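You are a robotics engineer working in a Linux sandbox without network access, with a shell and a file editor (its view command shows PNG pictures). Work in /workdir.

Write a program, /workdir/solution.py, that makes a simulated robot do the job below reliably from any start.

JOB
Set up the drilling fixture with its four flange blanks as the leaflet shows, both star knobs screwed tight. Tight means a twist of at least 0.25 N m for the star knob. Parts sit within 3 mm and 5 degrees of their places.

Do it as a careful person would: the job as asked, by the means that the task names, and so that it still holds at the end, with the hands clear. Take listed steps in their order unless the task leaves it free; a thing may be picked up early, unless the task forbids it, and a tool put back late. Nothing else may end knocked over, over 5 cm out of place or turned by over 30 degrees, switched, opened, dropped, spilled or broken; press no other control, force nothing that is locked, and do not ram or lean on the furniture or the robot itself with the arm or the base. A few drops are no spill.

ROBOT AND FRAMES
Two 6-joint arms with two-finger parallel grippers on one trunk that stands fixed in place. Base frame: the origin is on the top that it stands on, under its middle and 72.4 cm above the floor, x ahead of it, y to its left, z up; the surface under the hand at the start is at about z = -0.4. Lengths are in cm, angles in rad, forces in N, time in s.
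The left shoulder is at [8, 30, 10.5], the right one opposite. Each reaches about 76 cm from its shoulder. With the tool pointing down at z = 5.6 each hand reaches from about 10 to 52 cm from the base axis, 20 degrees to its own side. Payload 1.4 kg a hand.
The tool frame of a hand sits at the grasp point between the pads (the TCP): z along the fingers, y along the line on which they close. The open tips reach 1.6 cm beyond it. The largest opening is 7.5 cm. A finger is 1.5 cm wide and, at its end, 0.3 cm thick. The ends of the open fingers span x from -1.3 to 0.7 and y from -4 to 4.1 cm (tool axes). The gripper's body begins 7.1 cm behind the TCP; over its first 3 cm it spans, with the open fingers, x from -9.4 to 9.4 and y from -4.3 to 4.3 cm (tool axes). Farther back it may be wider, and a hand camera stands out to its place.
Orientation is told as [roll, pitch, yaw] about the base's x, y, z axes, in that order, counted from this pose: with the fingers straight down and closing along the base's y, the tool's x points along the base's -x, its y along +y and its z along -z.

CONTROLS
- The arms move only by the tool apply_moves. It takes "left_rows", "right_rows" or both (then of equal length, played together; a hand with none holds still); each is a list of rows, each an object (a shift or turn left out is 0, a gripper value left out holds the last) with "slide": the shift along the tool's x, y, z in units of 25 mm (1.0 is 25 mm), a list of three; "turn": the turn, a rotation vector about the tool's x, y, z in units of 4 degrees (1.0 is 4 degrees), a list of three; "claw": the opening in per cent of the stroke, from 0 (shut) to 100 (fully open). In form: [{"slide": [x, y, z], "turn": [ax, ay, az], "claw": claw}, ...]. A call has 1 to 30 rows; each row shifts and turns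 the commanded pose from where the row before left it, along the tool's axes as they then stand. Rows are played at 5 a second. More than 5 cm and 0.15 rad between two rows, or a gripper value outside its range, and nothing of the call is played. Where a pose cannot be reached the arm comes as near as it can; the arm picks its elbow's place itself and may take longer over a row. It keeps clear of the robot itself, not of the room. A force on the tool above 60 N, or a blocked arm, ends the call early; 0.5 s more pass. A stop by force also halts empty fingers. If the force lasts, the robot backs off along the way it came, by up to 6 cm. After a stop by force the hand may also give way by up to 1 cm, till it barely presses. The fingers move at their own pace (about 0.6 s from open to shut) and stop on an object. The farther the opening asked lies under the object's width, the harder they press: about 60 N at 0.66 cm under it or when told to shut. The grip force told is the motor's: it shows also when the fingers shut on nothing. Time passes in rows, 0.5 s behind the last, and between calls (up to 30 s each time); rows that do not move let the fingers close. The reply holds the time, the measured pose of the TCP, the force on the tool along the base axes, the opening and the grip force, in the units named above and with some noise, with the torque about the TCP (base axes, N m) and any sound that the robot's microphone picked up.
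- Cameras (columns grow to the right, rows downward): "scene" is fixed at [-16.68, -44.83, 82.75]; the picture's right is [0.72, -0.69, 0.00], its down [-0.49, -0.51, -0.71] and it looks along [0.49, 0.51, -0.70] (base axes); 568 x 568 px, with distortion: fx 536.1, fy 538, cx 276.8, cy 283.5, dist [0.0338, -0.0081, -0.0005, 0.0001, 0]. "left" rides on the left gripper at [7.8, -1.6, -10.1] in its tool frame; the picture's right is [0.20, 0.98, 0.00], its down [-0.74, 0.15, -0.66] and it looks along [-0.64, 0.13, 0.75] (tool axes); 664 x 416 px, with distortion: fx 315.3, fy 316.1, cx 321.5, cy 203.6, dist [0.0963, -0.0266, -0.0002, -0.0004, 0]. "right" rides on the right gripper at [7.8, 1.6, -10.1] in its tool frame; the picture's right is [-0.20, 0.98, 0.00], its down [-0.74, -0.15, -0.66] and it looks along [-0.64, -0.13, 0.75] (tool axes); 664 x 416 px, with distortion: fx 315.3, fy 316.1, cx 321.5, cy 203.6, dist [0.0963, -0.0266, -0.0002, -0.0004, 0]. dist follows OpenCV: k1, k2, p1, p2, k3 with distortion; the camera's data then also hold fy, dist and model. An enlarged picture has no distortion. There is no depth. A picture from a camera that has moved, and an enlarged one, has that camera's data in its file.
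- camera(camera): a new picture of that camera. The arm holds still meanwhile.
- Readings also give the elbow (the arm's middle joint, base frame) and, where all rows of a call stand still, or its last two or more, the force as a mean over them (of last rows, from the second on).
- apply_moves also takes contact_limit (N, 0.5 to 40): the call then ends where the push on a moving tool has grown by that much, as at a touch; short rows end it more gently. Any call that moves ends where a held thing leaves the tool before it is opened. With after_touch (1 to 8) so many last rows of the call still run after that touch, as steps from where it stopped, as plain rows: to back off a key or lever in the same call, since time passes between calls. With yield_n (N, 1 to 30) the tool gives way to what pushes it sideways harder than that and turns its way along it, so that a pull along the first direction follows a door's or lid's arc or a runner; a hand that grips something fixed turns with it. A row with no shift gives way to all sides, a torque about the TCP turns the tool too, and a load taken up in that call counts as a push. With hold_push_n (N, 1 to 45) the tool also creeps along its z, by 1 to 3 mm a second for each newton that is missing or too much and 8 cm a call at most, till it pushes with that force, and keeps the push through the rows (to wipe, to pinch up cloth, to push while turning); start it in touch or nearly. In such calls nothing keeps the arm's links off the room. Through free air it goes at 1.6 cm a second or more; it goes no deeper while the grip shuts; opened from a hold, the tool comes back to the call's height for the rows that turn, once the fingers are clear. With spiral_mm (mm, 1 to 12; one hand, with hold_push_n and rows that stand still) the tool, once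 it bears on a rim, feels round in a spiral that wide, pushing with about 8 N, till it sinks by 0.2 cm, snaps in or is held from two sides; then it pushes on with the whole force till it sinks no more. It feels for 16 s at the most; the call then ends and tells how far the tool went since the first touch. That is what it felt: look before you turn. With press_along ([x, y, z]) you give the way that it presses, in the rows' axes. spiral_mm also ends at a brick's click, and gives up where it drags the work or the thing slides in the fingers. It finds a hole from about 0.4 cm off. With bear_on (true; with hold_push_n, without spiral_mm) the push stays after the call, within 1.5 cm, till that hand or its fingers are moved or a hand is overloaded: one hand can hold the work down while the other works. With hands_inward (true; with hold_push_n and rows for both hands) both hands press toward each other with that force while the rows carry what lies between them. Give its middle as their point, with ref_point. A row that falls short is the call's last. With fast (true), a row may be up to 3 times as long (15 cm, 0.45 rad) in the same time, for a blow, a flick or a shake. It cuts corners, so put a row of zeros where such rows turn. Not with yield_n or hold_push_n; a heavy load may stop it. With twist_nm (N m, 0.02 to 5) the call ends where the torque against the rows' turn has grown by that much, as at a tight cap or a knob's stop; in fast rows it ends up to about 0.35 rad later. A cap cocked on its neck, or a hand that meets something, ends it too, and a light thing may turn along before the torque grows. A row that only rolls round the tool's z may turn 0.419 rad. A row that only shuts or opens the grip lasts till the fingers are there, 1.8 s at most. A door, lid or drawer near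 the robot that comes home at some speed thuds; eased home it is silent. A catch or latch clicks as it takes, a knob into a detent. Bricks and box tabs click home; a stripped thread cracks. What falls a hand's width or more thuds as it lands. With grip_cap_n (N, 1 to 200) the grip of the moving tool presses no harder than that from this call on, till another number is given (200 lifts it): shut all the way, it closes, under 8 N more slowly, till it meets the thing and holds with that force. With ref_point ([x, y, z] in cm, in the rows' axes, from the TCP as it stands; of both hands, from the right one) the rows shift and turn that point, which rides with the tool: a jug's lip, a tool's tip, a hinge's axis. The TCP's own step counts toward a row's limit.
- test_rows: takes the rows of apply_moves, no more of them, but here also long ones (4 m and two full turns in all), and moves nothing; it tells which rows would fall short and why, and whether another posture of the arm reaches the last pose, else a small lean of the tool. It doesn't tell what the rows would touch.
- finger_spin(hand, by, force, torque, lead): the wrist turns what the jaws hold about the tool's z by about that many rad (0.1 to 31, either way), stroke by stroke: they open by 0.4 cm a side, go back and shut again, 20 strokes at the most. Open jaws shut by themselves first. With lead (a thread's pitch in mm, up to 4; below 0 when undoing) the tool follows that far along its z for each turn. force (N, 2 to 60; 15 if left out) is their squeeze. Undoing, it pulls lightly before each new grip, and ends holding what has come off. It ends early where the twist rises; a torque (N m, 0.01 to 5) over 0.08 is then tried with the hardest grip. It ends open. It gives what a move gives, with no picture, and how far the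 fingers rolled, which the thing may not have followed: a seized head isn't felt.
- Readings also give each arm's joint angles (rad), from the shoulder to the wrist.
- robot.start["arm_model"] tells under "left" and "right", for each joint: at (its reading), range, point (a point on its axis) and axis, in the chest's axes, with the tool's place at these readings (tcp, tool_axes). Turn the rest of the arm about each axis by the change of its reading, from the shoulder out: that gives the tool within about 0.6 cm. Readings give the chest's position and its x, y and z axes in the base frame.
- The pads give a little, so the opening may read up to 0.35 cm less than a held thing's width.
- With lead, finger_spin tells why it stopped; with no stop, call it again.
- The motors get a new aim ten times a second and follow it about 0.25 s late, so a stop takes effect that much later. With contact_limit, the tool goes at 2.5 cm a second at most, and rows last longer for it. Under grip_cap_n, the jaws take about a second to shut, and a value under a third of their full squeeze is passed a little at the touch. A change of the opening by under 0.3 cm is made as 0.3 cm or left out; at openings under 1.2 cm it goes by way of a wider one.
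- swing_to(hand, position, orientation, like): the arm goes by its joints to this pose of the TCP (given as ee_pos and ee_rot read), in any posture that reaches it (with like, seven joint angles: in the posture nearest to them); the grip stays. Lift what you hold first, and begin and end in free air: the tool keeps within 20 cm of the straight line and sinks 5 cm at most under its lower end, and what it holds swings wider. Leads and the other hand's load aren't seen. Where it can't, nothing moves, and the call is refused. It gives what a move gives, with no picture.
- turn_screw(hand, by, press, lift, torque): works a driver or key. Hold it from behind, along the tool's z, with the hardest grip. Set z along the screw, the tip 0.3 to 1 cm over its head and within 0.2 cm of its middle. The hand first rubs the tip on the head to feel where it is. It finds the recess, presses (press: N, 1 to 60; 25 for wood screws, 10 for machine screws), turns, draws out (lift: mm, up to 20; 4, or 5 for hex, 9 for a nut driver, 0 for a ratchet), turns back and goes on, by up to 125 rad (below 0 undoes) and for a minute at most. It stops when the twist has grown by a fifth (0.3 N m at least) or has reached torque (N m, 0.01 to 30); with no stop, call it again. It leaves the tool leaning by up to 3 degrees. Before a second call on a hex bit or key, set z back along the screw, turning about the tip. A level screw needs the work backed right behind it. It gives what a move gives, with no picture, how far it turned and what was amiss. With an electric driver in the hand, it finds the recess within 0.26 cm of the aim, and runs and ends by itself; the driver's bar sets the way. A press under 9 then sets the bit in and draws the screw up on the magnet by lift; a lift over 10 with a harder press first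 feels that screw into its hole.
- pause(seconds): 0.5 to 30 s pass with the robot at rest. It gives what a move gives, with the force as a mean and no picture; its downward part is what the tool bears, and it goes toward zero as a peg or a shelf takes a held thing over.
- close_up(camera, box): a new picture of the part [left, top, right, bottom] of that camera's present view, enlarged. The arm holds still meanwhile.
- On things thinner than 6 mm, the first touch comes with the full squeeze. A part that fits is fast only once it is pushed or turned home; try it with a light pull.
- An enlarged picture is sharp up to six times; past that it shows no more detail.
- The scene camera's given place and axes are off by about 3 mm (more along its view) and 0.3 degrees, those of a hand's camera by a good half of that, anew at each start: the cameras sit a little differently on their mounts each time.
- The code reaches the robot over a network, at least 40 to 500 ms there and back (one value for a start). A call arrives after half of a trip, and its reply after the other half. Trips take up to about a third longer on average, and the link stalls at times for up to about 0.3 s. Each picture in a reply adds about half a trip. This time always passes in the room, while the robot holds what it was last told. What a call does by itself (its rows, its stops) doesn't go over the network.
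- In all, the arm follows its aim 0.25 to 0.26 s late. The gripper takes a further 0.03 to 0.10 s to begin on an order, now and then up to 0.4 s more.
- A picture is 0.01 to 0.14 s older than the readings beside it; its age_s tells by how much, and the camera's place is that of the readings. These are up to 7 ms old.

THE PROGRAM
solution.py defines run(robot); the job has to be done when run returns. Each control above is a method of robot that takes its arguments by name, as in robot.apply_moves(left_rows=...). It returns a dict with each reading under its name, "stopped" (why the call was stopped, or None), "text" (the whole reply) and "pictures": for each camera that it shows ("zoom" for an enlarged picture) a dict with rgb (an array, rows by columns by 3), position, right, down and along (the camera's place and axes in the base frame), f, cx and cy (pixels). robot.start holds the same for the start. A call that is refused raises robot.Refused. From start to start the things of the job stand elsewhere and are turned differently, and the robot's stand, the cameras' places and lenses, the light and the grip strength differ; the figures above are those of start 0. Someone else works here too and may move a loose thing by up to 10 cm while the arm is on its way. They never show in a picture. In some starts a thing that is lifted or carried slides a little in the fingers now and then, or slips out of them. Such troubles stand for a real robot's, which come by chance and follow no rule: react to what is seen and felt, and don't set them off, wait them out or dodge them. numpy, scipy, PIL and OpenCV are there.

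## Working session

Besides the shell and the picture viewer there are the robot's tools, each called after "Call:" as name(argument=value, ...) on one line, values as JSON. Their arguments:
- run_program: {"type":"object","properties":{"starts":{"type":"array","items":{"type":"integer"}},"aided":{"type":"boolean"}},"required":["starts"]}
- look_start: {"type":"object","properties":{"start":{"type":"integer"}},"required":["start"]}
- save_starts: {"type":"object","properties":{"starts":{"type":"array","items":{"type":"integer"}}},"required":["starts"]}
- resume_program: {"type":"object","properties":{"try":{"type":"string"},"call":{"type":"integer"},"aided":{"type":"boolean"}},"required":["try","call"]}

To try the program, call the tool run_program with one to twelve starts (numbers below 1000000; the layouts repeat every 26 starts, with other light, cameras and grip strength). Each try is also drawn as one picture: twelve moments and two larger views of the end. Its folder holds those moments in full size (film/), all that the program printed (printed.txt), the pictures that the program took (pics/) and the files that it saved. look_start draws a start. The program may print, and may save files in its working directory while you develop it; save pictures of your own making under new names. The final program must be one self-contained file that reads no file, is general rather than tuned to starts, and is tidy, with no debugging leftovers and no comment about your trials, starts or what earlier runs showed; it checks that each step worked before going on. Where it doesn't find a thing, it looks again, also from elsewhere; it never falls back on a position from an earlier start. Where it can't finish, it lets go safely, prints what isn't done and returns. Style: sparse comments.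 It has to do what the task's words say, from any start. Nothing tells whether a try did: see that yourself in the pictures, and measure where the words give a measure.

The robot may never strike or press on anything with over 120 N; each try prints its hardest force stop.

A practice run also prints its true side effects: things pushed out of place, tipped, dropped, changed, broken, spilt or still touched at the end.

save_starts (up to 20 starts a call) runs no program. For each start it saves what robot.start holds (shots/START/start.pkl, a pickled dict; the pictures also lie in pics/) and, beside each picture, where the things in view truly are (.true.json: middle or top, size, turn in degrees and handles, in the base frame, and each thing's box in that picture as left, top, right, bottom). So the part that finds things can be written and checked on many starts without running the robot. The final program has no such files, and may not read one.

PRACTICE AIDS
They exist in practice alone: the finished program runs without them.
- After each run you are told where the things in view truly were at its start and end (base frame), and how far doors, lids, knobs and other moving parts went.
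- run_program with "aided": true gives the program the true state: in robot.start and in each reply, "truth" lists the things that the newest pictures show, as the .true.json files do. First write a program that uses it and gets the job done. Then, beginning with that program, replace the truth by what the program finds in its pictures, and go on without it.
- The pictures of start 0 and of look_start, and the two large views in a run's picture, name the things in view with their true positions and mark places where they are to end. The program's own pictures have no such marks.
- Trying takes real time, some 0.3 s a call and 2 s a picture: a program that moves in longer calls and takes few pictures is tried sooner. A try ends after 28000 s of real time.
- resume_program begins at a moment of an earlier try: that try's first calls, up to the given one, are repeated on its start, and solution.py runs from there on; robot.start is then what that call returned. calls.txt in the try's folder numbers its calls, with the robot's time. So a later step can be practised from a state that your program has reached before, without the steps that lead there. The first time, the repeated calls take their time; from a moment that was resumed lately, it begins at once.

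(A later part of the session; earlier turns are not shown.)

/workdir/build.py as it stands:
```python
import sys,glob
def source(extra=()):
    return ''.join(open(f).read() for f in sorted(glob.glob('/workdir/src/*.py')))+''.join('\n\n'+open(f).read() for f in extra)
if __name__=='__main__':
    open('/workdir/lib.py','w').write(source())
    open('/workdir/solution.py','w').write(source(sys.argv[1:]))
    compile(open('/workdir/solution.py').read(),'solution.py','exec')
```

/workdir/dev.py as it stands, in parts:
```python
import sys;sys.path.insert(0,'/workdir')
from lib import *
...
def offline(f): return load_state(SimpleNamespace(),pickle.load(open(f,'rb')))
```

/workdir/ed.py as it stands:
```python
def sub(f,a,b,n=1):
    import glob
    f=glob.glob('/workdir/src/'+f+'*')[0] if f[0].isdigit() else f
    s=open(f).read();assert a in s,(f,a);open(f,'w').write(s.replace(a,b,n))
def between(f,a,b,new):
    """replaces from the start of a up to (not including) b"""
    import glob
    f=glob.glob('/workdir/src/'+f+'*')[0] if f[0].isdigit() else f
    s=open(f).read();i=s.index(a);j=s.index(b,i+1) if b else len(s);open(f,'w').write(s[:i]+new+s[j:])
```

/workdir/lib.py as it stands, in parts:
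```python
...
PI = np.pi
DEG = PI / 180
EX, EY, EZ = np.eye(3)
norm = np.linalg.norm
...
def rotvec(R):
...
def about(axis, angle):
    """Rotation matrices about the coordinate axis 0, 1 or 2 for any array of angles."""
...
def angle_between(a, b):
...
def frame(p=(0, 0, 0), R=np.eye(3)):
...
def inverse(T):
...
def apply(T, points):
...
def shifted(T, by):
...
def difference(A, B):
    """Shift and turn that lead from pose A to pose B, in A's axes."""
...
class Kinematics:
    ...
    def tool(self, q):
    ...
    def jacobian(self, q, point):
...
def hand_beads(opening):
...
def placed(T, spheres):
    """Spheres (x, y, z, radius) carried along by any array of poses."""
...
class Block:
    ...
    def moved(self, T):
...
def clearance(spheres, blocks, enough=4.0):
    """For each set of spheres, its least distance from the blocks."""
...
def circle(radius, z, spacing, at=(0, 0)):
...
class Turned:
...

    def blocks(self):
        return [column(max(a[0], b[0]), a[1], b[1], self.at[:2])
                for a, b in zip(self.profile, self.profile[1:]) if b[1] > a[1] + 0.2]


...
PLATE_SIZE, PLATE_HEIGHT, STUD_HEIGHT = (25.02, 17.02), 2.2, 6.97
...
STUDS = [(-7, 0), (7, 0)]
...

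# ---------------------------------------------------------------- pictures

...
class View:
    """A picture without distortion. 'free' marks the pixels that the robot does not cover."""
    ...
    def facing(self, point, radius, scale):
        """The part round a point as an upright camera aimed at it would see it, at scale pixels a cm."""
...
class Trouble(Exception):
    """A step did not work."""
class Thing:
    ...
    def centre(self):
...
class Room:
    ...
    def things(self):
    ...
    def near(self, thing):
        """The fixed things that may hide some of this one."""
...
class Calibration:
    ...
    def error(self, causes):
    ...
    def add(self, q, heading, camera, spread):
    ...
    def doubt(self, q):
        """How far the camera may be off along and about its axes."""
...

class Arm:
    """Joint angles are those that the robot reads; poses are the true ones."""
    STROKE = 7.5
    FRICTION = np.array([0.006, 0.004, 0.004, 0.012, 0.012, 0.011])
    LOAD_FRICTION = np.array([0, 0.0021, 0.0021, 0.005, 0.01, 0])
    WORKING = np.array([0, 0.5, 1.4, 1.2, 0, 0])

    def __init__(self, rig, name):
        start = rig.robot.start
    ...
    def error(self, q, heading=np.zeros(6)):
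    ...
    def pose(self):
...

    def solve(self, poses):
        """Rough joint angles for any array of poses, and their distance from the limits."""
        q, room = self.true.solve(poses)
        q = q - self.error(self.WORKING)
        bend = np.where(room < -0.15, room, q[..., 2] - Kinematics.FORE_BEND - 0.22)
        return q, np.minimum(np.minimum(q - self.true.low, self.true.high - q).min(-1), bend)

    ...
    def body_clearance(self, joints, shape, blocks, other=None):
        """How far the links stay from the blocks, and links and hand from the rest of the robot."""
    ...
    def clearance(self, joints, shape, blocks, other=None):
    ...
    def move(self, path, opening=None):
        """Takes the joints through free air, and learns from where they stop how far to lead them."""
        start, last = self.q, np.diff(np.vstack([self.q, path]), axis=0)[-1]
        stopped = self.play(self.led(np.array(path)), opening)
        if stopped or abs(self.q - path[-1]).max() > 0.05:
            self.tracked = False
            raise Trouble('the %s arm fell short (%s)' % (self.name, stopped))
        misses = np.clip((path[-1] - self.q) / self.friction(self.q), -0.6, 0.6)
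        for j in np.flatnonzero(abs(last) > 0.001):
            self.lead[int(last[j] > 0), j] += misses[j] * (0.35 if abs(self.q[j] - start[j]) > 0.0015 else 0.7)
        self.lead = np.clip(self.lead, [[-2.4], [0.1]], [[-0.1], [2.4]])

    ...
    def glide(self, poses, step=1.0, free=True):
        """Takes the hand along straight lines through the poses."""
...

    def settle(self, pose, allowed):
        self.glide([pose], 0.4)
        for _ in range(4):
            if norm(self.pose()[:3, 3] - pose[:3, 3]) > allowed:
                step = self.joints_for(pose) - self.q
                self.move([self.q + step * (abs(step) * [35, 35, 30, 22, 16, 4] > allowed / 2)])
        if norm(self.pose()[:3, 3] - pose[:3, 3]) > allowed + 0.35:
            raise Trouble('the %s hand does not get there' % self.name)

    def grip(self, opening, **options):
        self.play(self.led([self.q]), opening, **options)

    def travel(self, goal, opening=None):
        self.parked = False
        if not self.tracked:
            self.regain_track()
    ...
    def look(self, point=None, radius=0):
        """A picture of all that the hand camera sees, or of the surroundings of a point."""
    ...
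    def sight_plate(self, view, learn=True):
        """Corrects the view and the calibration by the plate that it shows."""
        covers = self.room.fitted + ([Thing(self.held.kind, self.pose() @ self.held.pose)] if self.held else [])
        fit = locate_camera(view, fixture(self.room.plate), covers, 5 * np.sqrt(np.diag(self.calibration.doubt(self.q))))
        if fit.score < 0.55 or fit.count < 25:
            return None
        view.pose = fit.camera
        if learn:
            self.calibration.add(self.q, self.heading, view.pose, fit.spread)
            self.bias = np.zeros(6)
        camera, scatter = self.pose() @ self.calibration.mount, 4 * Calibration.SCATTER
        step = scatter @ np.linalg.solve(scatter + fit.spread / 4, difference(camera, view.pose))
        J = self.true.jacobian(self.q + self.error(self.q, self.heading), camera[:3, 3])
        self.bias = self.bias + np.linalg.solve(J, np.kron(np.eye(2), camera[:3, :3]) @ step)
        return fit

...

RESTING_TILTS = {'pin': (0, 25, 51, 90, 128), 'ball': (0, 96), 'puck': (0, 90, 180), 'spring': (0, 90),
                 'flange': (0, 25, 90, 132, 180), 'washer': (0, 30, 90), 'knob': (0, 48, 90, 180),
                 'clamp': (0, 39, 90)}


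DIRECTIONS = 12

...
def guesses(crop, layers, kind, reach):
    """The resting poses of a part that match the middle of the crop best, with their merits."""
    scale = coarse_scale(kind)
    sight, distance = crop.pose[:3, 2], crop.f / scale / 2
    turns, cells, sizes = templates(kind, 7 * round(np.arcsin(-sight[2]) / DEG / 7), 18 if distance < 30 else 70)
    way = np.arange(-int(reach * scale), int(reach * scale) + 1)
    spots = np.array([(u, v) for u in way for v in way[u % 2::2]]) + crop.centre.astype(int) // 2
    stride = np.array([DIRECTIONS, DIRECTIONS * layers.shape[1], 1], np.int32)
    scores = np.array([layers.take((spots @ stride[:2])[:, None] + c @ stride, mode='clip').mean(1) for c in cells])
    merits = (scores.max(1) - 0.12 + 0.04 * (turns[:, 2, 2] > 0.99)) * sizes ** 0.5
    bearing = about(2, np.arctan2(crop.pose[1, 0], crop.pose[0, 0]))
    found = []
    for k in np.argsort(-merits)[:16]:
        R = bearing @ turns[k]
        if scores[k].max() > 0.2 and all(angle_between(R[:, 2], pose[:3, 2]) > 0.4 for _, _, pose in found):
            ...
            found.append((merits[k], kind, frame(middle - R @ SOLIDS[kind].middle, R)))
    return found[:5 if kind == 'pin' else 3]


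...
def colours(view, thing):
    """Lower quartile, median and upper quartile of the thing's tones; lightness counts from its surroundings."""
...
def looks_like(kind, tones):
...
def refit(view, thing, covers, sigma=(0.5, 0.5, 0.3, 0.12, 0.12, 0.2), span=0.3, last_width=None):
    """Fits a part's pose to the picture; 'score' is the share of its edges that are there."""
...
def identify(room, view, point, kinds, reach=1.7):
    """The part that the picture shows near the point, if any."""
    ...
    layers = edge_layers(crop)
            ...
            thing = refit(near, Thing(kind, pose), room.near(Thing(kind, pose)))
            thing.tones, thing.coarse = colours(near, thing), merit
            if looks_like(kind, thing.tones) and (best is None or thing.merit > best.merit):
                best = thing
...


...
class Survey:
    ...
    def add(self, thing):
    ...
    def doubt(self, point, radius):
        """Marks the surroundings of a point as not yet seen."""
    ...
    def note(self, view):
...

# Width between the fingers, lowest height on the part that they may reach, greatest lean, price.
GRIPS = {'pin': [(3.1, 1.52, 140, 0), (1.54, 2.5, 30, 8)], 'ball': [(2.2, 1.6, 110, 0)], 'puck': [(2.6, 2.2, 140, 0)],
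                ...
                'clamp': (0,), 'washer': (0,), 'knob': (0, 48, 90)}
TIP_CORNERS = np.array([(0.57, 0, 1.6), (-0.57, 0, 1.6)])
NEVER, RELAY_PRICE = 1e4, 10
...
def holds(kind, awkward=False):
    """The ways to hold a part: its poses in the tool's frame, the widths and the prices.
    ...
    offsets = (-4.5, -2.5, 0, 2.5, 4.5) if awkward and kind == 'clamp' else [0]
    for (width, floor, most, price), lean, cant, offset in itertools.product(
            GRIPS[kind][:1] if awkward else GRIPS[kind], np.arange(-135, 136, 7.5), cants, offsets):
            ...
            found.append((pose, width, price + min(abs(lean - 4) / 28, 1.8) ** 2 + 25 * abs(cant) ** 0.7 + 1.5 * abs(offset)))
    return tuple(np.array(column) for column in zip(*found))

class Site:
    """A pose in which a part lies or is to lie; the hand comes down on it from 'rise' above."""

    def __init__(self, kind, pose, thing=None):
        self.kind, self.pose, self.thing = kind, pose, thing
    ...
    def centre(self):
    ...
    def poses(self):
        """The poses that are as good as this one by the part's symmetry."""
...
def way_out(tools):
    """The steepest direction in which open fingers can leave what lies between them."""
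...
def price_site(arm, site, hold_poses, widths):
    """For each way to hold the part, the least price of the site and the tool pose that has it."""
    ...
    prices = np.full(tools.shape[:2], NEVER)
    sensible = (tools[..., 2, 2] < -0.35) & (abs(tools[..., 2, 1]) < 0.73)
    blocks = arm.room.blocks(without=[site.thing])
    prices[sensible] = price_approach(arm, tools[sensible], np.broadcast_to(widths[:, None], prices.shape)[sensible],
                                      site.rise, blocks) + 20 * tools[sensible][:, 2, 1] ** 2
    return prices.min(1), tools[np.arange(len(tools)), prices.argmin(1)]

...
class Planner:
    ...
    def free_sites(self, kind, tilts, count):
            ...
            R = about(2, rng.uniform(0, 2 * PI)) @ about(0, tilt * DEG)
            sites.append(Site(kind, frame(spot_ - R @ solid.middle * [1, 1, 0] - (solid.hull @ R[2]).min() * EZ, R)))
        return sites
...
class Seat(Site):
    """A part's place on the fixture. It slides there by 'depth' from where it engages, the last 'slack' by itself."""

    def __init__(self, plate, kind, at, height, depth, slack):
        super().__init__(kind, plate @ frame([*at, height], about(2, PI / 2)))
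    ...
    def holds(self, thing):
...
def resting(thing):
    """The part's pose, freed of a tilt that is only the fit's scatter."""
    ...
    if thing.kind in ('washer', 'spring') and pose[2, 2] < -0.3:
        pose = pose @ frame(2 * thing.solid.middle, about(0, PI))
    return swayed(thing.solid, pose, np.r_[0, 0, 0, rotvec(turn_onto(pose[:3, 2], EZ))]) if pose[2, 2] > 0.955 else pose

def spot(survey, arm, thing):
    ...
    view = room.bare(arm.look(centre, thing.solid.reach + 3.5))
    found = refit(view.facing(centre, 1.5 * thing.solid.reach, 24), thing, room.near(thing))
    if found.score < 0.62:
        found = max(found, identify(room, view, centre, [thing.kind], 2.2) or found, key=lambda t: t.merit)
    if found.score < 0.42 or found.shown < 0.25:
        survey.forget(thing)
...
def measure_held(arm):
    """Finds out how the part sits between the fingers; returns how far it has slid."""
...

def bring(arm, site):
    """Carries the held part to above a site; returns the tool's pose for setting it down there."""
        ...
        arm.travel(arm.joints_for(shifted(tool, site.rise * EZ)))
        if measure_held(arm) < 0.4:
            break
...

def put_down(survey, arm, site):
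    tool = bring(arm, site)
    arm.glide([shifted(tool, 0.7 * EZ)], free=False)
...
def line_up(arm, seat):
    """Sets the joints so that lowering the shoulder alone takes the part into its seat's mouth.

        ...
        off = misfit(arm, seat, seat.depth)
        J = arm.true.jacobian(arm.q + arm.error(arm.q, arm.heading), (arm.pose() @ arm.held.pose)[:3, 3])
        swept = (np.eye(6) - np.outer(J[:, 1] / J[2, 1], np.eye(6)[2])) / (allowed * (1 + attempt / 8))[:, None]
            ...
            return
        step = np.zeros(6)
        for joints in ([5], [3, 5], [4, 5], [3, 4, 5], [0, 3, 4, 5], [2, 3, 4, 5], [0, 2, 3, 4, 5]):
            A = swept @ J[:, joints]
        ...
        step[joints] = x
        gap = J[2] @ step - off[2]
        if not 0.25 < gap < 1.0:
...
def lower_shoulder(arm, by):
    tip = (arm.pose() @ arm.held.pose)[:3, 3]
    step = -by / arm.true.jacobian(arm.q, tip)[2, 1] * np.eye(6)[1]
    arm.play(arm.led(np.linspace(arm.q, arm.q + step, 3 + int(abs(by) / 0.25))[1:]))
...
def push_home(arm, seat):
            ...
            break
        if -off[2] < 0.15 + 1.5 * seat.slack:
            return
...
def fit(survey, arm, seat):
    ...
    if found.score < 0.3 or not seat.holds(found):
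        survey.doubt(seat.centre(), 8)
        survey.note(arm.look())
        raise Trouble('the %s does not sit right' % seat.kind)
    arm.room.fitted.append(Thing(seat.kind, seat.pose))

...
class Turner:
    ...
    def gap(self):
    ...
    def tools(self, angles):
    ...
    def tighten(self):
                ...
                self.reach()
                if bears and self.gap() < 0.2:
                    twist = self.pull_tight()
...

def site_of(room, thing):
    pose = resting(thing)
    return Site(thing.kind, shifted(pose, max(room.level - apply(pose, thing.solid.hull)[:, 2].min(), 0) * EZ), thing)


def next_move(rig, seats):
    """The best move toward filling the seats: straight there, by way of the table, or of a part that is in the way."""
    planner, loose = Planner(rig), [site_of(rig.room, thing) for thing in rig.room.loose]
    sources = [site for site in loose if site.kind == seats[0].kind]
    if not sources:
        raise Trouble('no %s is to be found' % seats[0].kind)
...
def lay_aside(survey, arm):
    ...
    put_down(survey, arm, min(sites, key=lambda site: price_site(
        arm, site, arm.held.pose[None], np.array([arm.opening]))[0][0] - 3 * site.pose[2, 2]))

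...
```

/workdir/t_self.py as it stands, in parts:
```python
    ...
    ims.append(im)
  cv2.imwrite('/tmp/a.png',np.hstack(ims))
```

```bash
cd /workdir && cat > /tmp/p.py <<'E'
import sys;sys.path.insert(0,'/workdir')
from ed import *
sub('60','''class Arm:''','''def fewest_joints(J, off, choices):
    """Joints move in jerks, so a small error is left to few of them, and to those with short levers."""
    for joints in choices:
        A = J[:, joints]
        x = np.linalg.solve(A.T @ A + np.eye(len(joints)) / 0.15 ** 2, A.T @ off)
        if norm(off - A @ x) < 0.8 and abs(x).max() < 0.06:
            break
    return np.eye(6)[:, joints] @ x


class Arm:''')
between('60','    def settle','    def grip','''    def settle(self, pose, allowed):
        """Takes the hand to a pose, and trims it until it is about that near."""
        self.glide([pose], 0.4)
        for attempt in range(9):
            now, scale = self.pose(), np.repeat([allowed, 0.04], 3) * (1 + (attempt / 5) ** 2)
            off = np.r_[pose[:3, 3] - now[:3, 3], rotvec(pose[:3, :3] @ now[:3, :3].T)] / scale
            if norm(off) < 1.2:
                return
            if attempt > 1 and norm((off * scale)[:3]) > 1.0:
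                break
            self.move([self.q + fewest_joints(self.jacobian(now[:3, 3]) / scale[:, None], off, (
                [3], [4], [3, 4], [1], [1, 3], [1, 4], [1, 3, 4], [0, 1, 3, 4, 5], range(6)))])
        raise Trouble('the %s hand does not get there' % self.name)

''')
sub('60','''    def solve(self, poses):''','''    def jacobian(self, point):
        return self.true.jacobian(self.q + self.error(self.q, self.heading), point)

    def solve(self, poses):''')
sub('60','''        J = self.true.jacobian(self.q + self.error(self.q, self.heading), camera[:3, 3])
        self.bias = self.bias + np.linalg.solve(J, ''','''        self.bias = self.bias + np.linalg.solve(self.jacobian(camera[:3, 3]), ''')
sub('60','''        if stopped or abs(self.q - path[-1]).max() > 0.05:''','''        off = difference(*self.nominal.tool([self.q, path[-1]]))
        if stopped or norm(off[:3]) > 2.5 or norm(off[3:]) > 0.1 or abs(self.q - path[-1]).max() > 0.2:''')
between('85','''    """Sets the joints so''','    mouth =','''    """Sets the joints so that lowering the shoulder alone takes the part into its seat's mouth."""
''')
sub('85','J = arm.true.jacobian(arm.q + arm.error(arm.q, arm.heading), (','J = arm.jacobian((')
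between('85','        step = np.zeros(6)\n','        gap = J[2]','''        step = fewest_joints(swept @ J, swept @ off,
                             ([5], [3, 5], [4, 5], [3, 4, 5], [0, 3, 4, 5], [2, 3, 4, 5], [0, 2, 3, 4, 5]))
''')
sub('85','arm.true.jacobian(arm.q, tip)','arm.jacobian(tip)')
sub('87','self.gap() < 0.2:','self.gap() < 0.35:')
sub('70',"'pin': (0, 25, 51, 90, 128)","'pin': (0, 25, 51, 90, 128, 180)")
sub('70',"'clamp': (0, 39, 90)}\n\n\n","'clamp': (0, 39, 90, 180)}\n")
sub('70',"found[:5 if","found[:6 if")
sub('70','''            thing.tones, thing.coarse = colours(near, thing), merit
            if looks_like(kind, thing.tones) and (best is None or thing.merit > best.merit):''','''            if (best is None or thing.merit > best.merit) and looks_like(kind, colours(near, thing)):''')
sub('50','''    def blocks(self):
        return [block.moved(self.pose)''','''    def flipped(self):
        return Thing(self.kind, self.pose @ frame(2 * self.solid.middle, about(0, PI)))

    def blocks(self):
        return [block.moved(self.pose)''')
sub('85','''        pose = pose @ frame(2 * thing.solid.middle, about(0, PI))
''','''        pose = thing.flipped().pose
''')
sub('85','''    found = refit(view.facing(centre, 1.5 * thing.solid.reach, 24), thing, room.near(thing))
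    if found.score < 0.62:
        found = max(found, identify(room, view, centre, [thing.kind], 2.2) or found, key=lambda t: t.merit)
''','''    near = view.facing(centre, 1.5 * thing.solid.reach, 24)
    found = refit(near, thing, room.near(thing))
    if found.score < 0.7:
        found = max(found, identify(room, view, centre, [thing.kind], 2.2) or found, key=lambda t: t.merit * (1 + 0.1 * (t is found)))
    if thing.kind == 'pin':
        found = max(found, refit(near, found.flipped(), room.near(thing)), key=lambda t: t.merit)
''')
E
python /tmp/p.py; python build.py; cat > t_f.py <<'E'
from dev import *
for r in sys.argv[1:]:
    out=[]
    for e in pickle.load(open(f'runs/{r}/fits.pkl','rb')):
        if e['kind']=='pin' and e['tag']=='spot':
            v=View(cv2.imdecode(e['png'],1),e['f'],e['c'],e['vpose'],cv2.imdecode(e['free'],0));t=Thing('pin',e['pose'])
            a,b=refit(v,t,[]),refit(v,t.flipped(),[]);out.append('T%.0f %.2f/%.2f'%(angle_between(t.pose[:3,2],EZ)/DEG,a.merit,b.merit))
    print(r,*out,sep=' | ')
E
python t_f.py 026_start2 026_start5 026_start9 026_start13
```

```text
026_start2 | T0 3.19/1.86 | T0 3.03/1.73 | T0 3.31/2.04 | T0 3.19/1.85 | T0 3.32/2.08 | T0 3.19/1.89 | T0 3.00/1.81 | T1 2.92/1.65 | T0 3.00/1.79 | T1 3.18/1.97 | T0 2.90/1.82 | T1 3.09/1.95 | T1 3.10/1.72 | T1 2.79/1.74
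026_start5 | T0 3.03/1.70 | T0 2.66/1.61 | T0 2.91/1.87 | T1 2.39/1.39 | T128 2.62/1.66 | T128 2.48/1.84 | T51 2.56/1.94 | T49 2.93/1.98 | T127 2.48/1.63 | T128 1.86/1.46 | T51 2.61/1.79 | T51 2.44/1.74 | T50 2.09/1.05 | T51 2.94/2.16 | T51 2.47/1.93 | T51 2.94/2.14 | T51 3.24/2.34 | T51 2.76/2.36
026_start9 | T0 3.40/2.13 | T0 3.18/1.90 | T0 3.34/2.02 | T0 3.17/1.89 | T0 3.28/2.08 | T0 3.21/1.98 | T0 3.16/1.97 | T0 3.02/1.91 | T0 2.79/1.68 | T1 3.29/2.05 | T0 2.97/1.76
026_start13 | T1 3.41/2.03 | T1 3.25/2.14 | T4 -0.71/-1.00 | T2 2.33/2.90 | T1 2.14/2.76 | T2 2.19/2.64 | T2 2.13/2.51 | T2 2.03/2.57 | T2 2.35/3.10 | T1 2.44/3.01 | T2 2.17/3.01 | T1 2.33/2.87 | T1 3.15/1.94 | T1 2.93/1.84 | T1 2.18/2.97 | T1 2.10/2.68 | T1 2.00/2.66 | T1 3.14/1.99 | T1 2.73/1.86 | T1 2.10/2.68 | T1 1.90/2.72 | T1 3.03/1.74 | T1 2.82/1.86 | T1 2.24/2.73 | T1 2.01/2.37 | T1 2.25/2.74 | T1 3.20/2.10 | T1 3.09/2.00 | T0 3.19/1.90 | T0 3.11/2.25 | T1 2.86/1.77 | T1 1.96/2.88 | T1 1.82/2.94 | T0 2.06/3.01 | T0 1.76/3.06
```

```bash
cd /workdir && cat > /tmp/p.py <<'E'
import sys;sys.path.insert(0,'/workdir')
from ed import *
between('80','# Width between','TIP_CORNERS','''# Width between the fingers, lowest height on the part that they may reach, greatest lean, price, roll.
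GRIPS = {'pin': [(3.1, 1.55, 180, 0, 0), (1.54, 2.5, 30, 8, 0)], 'ball': [(2.2, 1.6, 110, 0, 0)],
         'puck': [(2.6, 2.2, 180, 0, 0)], 'spring': [(1.8, 1.5, 110, 0, 0)],
         'flange': [(3.2, 1.15, 45, 0, 0), (5.2, 0.15, 180, 4, 0)],
         'clamp': [(2.6, 0.7, 45, 0, 0), (2.6, 1.25, 30, 4, 0), (1.3, 1.2, 30, 4, 90), (2.6, 0.9, 30, 4, 180)],
         'washer': [(2.5, 0.1, 110, 0, 0)], 'knob': [(3.85, 1.05, 180, 0, 0)]}
LAYING_TILTS = {'pin': (0, 51, 128), 'ball': (0, 96), 'puck': (0, 90), 'spring': (0, 90), 'flange': (0, 55, 132),
                'clamp': (0, 50, 112), 'washer': (0, 50), 'knob': (0, 48, 90)}
''')
between('80','    for (width, floor, most, price), lean','    return tuple(np.array(column)','''    for (width, floor, most, price, roll), lean, cant, offset in itertools.product(
            GRIPS[kind][:1] if awkward else GRIPS[kind], np.arange(-172.5, 181, 7.5), cants, offsets):
        if abs(lean) <= most + 8 * awkward:
            R = about(1, PI + lean * DEG)
            pad = np.array([0.2 * np.sin(lean * DEG) - 0.15, 0, 1.15])
            pivot = pad + (0.55 - max(0.4, ((pad - TIP_CORNERS) @ R[:, 2]).max())) * R[:, 2]
            rolled = frame(1.25 * EZ, about(0, roll * DEG)) @ frame(-1.25 * EZ)
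            pose = frame(pivot, R @ about(0, cant)) @ frame([offset, 0, -floor - 0.55]) @ rolled
            found.append((pose, width, price + min(abs(lean - 4) / 28, 1.8) ** 2 + 25 * abs(cant) ** 0.7 + 1.5 * abs(offset)))
''')
sub('80','''    sensible = (tools[..., 2, 2] < -0.35) & (abs(tools[..., 2, 1]) < 0.73)
''','''    sensible = (tools[..., 2, 2] < -0.33) & ((abs(tools[..., 2, 1]) < 0.73) | (site.kind == 'clamp'))
''')
sub('80','''            sites.append(Site(kind, frame(spot_ - R @ solid.middle * [1, 1, 0] - (solid.hull @ R[2]).min() * EZ, R)))''',
'''            height = 1.0 * (kind == 'clamp' and tilt > 90) - (solid.hull @ R[2]).min()
            sites.append(Site(kind, frame(spot_ - R @ solid.middle * [1, 1, 0] + height * EZ, R)))''')
sub('85','''def bring(arm, site):''','''def bring(arm, site, check=True):''')
sub('85','''        if measure_held(arm) < 0.4:''','''        if not check or measure_held(arm) < 0.4:''')
sub('85','''def put_down(survey, arm, site):
    tool = bring(arm, site)''','''def put_down(survey, arm, site, check=True):
    tool = bring(arm, site, check)''')
sub('90','''- 3 * site.pose[2, 2]))''','''- 3 * site.pose[2, 2]), check=False)''')
sub('85','''0.15 + 1.5 * seat.slack:''','''0.12 + 1.5 * seat.slack + min(push, 0.8) / 3:''')
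sub('85','''        survey.doubt(seat.centre(), 8)
        survey.note(arm.look())''','''        survey.doubt(seat.centre(), 8)
        if found.score > 0.55:
            survey.add(found)
        survey.note(arm.look())''')
between('90','def site_of','def next_move','''def site_of(room, thing):
    pose = resting(thing)
    site = Site(thing.kind, shifted(pose, max(room.level - apply(pose, thing.solid.hull)[:, 2].min(), 0) * EZ), thing)
    x, y, z = apply(inverse(room.plate), pose[:3, 3])
    if cdist([(x, y)], STUDS).min() < 0.7:
        site.rise = max(site.rise, STUD_HEIGHT + 1.2 - z)
    return site


''')
E
python /tmp/p.py; python build.py; cat t_plan.py; python t_plan.py runs/012_start15/state.pkl runs/026_start13/survey.pkl
```

```text
from dev import *
# dry run of the planner over the whole job
for f in sys.argv[1:]:
    rig,s=offline(f);room=rig.room;out=[];t0=time.process_time()
    for kind,ats,*r in STEPS:
        seats=[globals().get('Thread' if kind=='knob' else '',Seat)(room.plate,kind,at,*r) for at in ats]
        for _ in range(len(seats)+5):
            if not seats: break
            try: m=next_move(rig,seats)
            except Trouble as e: out.append('FAIL '+kind);break
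            t=m.source.thing;m.arm.parked=False;m.arm.other.parked=True
            tl=lambda p:angle_between(p[:3,2],EZ)/DEG
            out.append('%s%s:%s%.0f'%(t.kind[:2],'T%.0f'%tl(t.pose) if tl(t.pose)>17 else '',m.arm.name[0],m.price))
            if m.target in seats: seats.remove(m.target);s.forget(t);room.fitted.append(Thing(kind,m.target.pose));s.choose()
            else: t.pose=m.target.pose;out[-1]+='>T%.0f'%tl(t.pose)
    print(f.split('/')[1],' '.join(out),'cpu %.0f'%(time.process_time()-t0))
012_start15 pi:r2 pi:r2 pi:l3 piT52:l15>T51 piT51:r2 ba:r2 pu:r0 sp:r1 sp:l1 fl:r0 fl:r0 fl:r0 fl:r0 cl:r1 cl:r41>T0 cl:r0 wa:r3 wa:r3 kn:r0 kn:l1 cpu 33
026_start13 pi:l2 pi:l2 pi:l2 pi:r2 FAIL ball pu:l1 sp:l0 sp:l0 fl:l0 fl:l0 fl:r0 fl:r0 clT42:l26 clT40:l27>T0 cl:l0 wa:l2 wa:l3 kn:l0 kn:r0 cpu 55
```

```bash
cd /workdir && cat > t_why.py <<'E'
from dev import *
import lib
rig,s=offline(sys.argv[1]);room=rig.room;kind=sys.argv[2]
im=np.full((640,700,3),255,np.uint8);P=lambda p:np.round(np.c_[350-4.4*p[:,1],560-4.4*p[:,0]]).astype(np.int32)
for t in room.things():
    cv2.polylines(im,[cv2.convexHull(P(apply(t.pose,t.solid.hull)))],1,(0,0,255) if t.kind==kind else (0,0,0))
    cv2.putText(im,t.kind[:2],tuple(P(t.centre()[None])[0]+[8,0]),0,.4,(200,0,0))
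for a in rig.arms: cv2.circle(im,tuple(P(a.true.base[None])[0]),15,(0,128,0))
cv2.imwrite('/tmp/a.png',np.hstack([im,cv2.resize(rig.robot.start['pictures']['scene']['rgb'][...,::-1],(640,640))]))
for t in room.loose:
    if t.kind==kind:
        site=site_of(room,t);print(t.centre(),t.pose[:3,2],t.weight)
        for aw in(0,1):
            for a in rig.arms:
                H,W,pr=holds(kind,aw);p,T=price_site(a,site,H,W);k=(p+pr).argmin()
                tools=(site.poses()[None]@inverse(H)[:,None]).reshape(-1,4,4);ok=(a.solve(tools)[1]>.02)&(tools[:,2,2]<-.2)
                print(aw,a.name,'price %.1f+%.1f'%(p[k],pr[k]),'z',T[k,:3,2].round(2),'y',T[k,:3,1].round(2),'reachable',ok.sum(),ok.any() and (abs(tools[ok,2,1]).min().round(2),tools[ok,2,2].min().round(2)))
E
python t_why.py runs/026_start13/survey.pkl ball
```

```text
[71.657 21.332  1.465] [ 0.906 -0.409 -0.109] 0.2709054590054172
0 left price 10000.0+0.0 z [-0.91  0.41 -0.02] y [0.41 0.91 0.  ] reachable 0 False
0 right price 10000.0+0.0 z [-0.91  0.41 -0.02] y [0.41 0.91 0.  ] reachable 0 False
1 left price 10000.0+0.0 z [-0.91  0.41 -0.02] y [0.41 0.91 0.  ] reachable 6 (np.float64(0.79), np.float64(-0.45))
1 right price 10000.0+0.0 z [-0.91  0.41 -0.02] y [0.41 0.91 0.  ] reachable 0 False
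```

View /tmp/a.png

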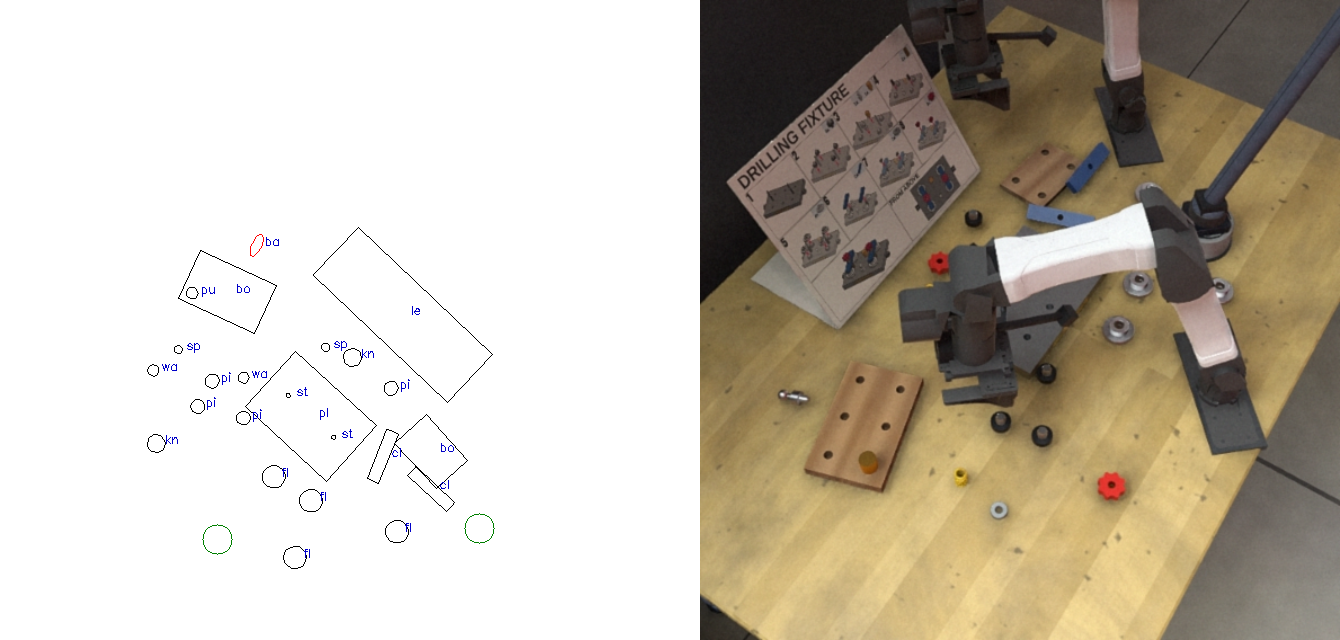

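```bash
cd /workdir && python - <<'E'
from ed import *
sub('80',"(2.2, 1.6, 110, 0, 0)","(2.2, 1.6, 180, 0, 0)")
E
python build.py; python t_why.py runs/026_start13/survey.pkl ball; cat > /tmp/p.py <<'E'
import sys;sys.path.insert(0,'/workdir')
from dev import *
rig,s=offline('runs/026_start13/survey.pkl');room=rig.room;a=rig.arms[0]
t=[t for t in room.loose if t.kind=='ball'][0];site=site_of(room,t)
for aw in (0,1):
    H,W,pr=holds('ball',aw);tools=(site.poses()[None]@inverse(H)[:,None]).reshape(-1,4,4);q,rm=a.solve(tools);ok=np.flatnonzero((rm>.02)&(tools[:,2,2]<-.2))
    B=room.blocks(without=[t]);c=clearance(placed(tools[ok],hand_beads(3.2)),B);b=a.body_clearance(q[ok],hand_beads(3.2),B)
    for i in np.argsort(-np.minimum(c,b))[:6]: k=ok[i];print(aw,q[k].round(2),'room %.2f hand %.2f body %.2f'%(rm[k],c[i],b[i]),tools[k,2,:3].round(2), 'up room %.2f'%a.solve(shifted(tools[k],site.rise*way_out(tools[k])))[1])
print(a.true.low,a.true.high)
E
python /tmp/p.py
```

```text
[71.657 21.332  1.465] [ 0.906 -0.409 -0.109] 0.2709054590054172
0 left price 10000.0+0.0 z [-0.91  0.41 -0.02] y [0.41 0.91 0.  ] reachable 51 (np.float64(0.0), np.float64(-0.69))
0 right price 10000.0+0.0 z [-0.91  0.41 -0.02] y [0.41 0.91 0.  ] reachable 0 False
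1 left price 78.1+18.6 z [ 0.55  0.14 -0.82] y [-0.75 -0.34 -0.56] reachable 621 (np.float64(0.0), np.float64(-0.82))
1 right price 10000.0+0.0 z [-0.91  0.41 -0.02] y [0.41 0.91 0.  ] reachable 0 False
0 [-0.21  1.22  0.56  0.61  0.18 -0.55] room 0.10 hand -0.44 body 4.00 [-0.53  0.5  -0.69] up room 0.03
0 [-0.27  1.13  0.87  0.3   0.37 -0.74] room 0.41 hand -0.72 body 4.00 [-0.42  0.7  -0.57] up room 0.42
0 [-0.13  1.12  0.76  0.48 -0.09 -0.41] room 0.30 hand -0.74 body 4.00 [-0.7   0.26 -0.67] up room 0.22
0 [-0.33  1.26  0.74  0.27  0.65 -0.89] room 0.28 hand -0.84 body 4.00 [-0.22  0.86 -0.46] up room 0.34
0 [-0.19  1.04  0.97  0.27  0.1  -0.59] room 0.51 hand -1.20 body 4.00 [-0.62  0.5  -0.61] up room 0.49
0 [-0.31  1.12  1.05 -0.02  0.53 -0.97] room 0.59 hand -1.21 body 4.00 [-0.27  0.86 -0.43] up room 0.64
1 [-0.11  1.18  0.61  0.61 -0.2  -0.51] room 0.14 hand -0.26 body 4.00 [-0.68  0.24 -0.7 ] up room 0.04
1 [-0.12  1.17  0.63  0.81  0.17  2.02] room 0.04 hand -0.29 body 4.00 [ 0.08 -0.56 -0.82] up room 0.02
1 [-0.1   1.21  0.55  0.63 -0.17 -0.16] room 0.09 hand -0.33 body 4.00 [-0.72  0.01 -0.69] up room -0.21
1 [-0.08  1.09  0.83  0.63  0.03  1.98] room 0.08 hand -0.33 body 4.00 [ 0.19 -0.56 -0.8 ] up room 0.07
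1 [-0.03  1.24  0.53  0.63 -0.3   0.36] room 0.07 hand -0.34 body 4.00 [-0.6  -0.42 -0.68] up room -0.20
1 [-0.1   1.1   0.79  0.5  -0.29 -0.86] room 0.33 hand -0.34 body 4.00 [-0.6   0.42 -0.68] up room 0.37
[-3.019 -1.536  0.035 -1.536 -1.536 -2.059] [2.583 2.059 3.054 1.536 1.536 2.059]
```

```bash
cd /workdir && python - <<'E'
from ed import *
sub('80',"""(1.54, 2.5, 30, 8, 0)], 'ball': [(2.2, 1.6, 180, 0, 0)],
""","""(1.54, 2.5, 30, 8, 0)],
         'ball': [(2.2, 1.6, 180, 0, 0), (1.19, 0.05, 180, 8, 0)],
""")
sub('80',"GRIPS[kind][:1] if awkward else GRIPS[kind]","GRIPS[kind]")
E
python build.py; python t_why.py runs/026_start13/survey.pkl ball; python /tmp/p.py | head -12; python t_plan.py runs/026_start13/survey.pkl
```

```text
[71.657 21.332  1.465] [ 0.906 -0.409 -0.109] 0.2709054590054172
0 left price 38.2+11.2 z [ 0.73  0.06 -0.69] y [0.41 0.77 0.5 ] reachable 107 (np.float64(0.0), np.float64(-0.69))
0 right price 10000.0+0.0 z [-0.91  0.41 -0.02] y [0.41 0.91 0.  ] reachable 0 False
1 left price 11.1+17.1 z [ 0.68 -0.   -0.73] y [0.52 0.71 0.48] reachable 1297 (np.float64(0.0), np.float64(-0.82))
1 right price 10000.0+0.0 z [-0.91  0.41 -0.02] y [0.41 0.91 0.  ] reachable 0 False
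0 [-0.06  1.12  0.72  0.58 -0.29 -0.26] room 0.26 hand -0.13 body 4.00 [-0.72  0.   -0.69] up room 0.10
0 [-0.21  1.09  0.82  0.49  0.18 -0.56] room 0.36 hand -0.27 body 4.00 [-0.53  0.5  -0.69] up room 0.32
0 [-0.21  1.22  0.56  0.61  0.18 -0.55] room 0.10 hand -0.44 body 4.00 [-0.53  0.5  -0.69] up room 0.03
0 [-0.28  1.2   0.67  0.54  0.47 -0.67] room 0.21 hand -0.52 body 4.00 [-0.34  0.7  -0.62] up room 0.20
0 [-0.26  1.04  1.03  0.22  0.37 -0.74] room 0.57 hand -0.55 body 4.00 [-0.42  0.7  -0.57] up room 0.58
0 [-0.13  1.02  0.94  0.39 -0.1  -0.42] room 0.48 hand -0.57 body 4.00 [-0.7   0.26 -0.67] up room 0.42
1 [-0.07  1.22  0.49  0.75 -0.15  0.17] room 0.03 hand 0.20 body 4.00 [-0.64 -0.2  -0.74] up room -0.23
1 [-0.05  1.2   0.53  0.71 -0.26  0.08] room 0.07 hand 0.15 body 4.00 [-0.66 -0.22 -0.72] up room -0.23
1 [-0.08  1.14  0.65  0.66 -0.3  -0.62] room 0.19 hand 0.15 body 4.00 [-0.66  0.22 -0.72] up room 0.11
1 [-0.16  1.18  0.58  0.69  0.06 -0.31] room 0.12 hand 0.08 body 4.00 [-0.63  0.27 -0.73] up room -0.11
1 [-0.18  1.15  0.64  0.63  0.16 -0.21] room 0.18 hand 0.05 body 4.00 [-0.65  0.28 -0.71] up room -0.02
1 [-0.05  1.14  0.68  0.61 -0.18  0.42] room 0.22 hand -0.09 body 4.00 [-0.58 -0.38 -0.72] up room 0.13
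026_start13 pi:l2 pi:l2 pi:l2 pi:r2 baT96:l104>T96 baT96:l78>T96 baT96:l79>T96 baT96:l78>T96 baT96:l79>T96 baT96:l78>T96 pu:l1 sp:l0 sp:l0 fl:l0 fl:l0 fl:r0 fl:r0 clT42:l26 clT40:l28>T0 cl:l0 wa:l2 wa:l3 kn:l0 kn:r0 cpu 159
```

```bash
cd /workdir && python - <<'E'
from ed import *
sub('80',"(1.19, 0.05, 180, 8, 0)]","(1.77, 3.55, 90, 4, 0), (1.19, 0.05, 180, 8, 0)]")
sub('80','''    return prices.min(1), tools''','''    prices += site.care * np.maximum(tools[..., 2, 2] + 0.8, 0)
    return prices.min(1), tools''')
sub('80','''from 'rise' above."""
''','''from 'rise' above."""
    care = 0
''')
sub('85','''by itself."""
''','''by itself."""
    care = 45
''')
E
python build.py; python t_plan.py runs/026_start13/survey.pkl runs/026_start9/survey.pkl
```

```text
026_start13 pi:l2 pi:l2 pi:l2 pi:r2 baT96:l87>T96 baT96:r21>T0 ba:l2 pu:l1 sp:l0 sp:l0 fl:l0 fl:l0 fl:r0 fl:r0 clT42:l26 clT40:l27>T0 cl:l0 wa:l2 wa:l3 kn:l0 kn:r0 cpu 67
026_start9 pi:l2 pi:l2 pi:l2 pi:l2 ba:l2 puT91:l16>T0 pu:l0 sp:l0 sp:l1 fl:l0 fl:l0 fl:r0 fl:r2 cl:r1 cl:l1 wa:l3 wa:l3 kn:l0 kn:l0 cpu 34
```

```bash
cd /workdir; python build.py exp/state.py exp/dbg.py exp/full.py; (nohup sh -c 'for i in $(seq 1 200); do echo $(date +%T) $(free -m | awk "/Mem/{print \$3}") $(ps -eo rss,comm | awk "/python/{printf \"%d \", \$1/1024}"); sleep 30; done' > /tmp/mem.txt 2>&1 &)
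```

```text
(no output)
```

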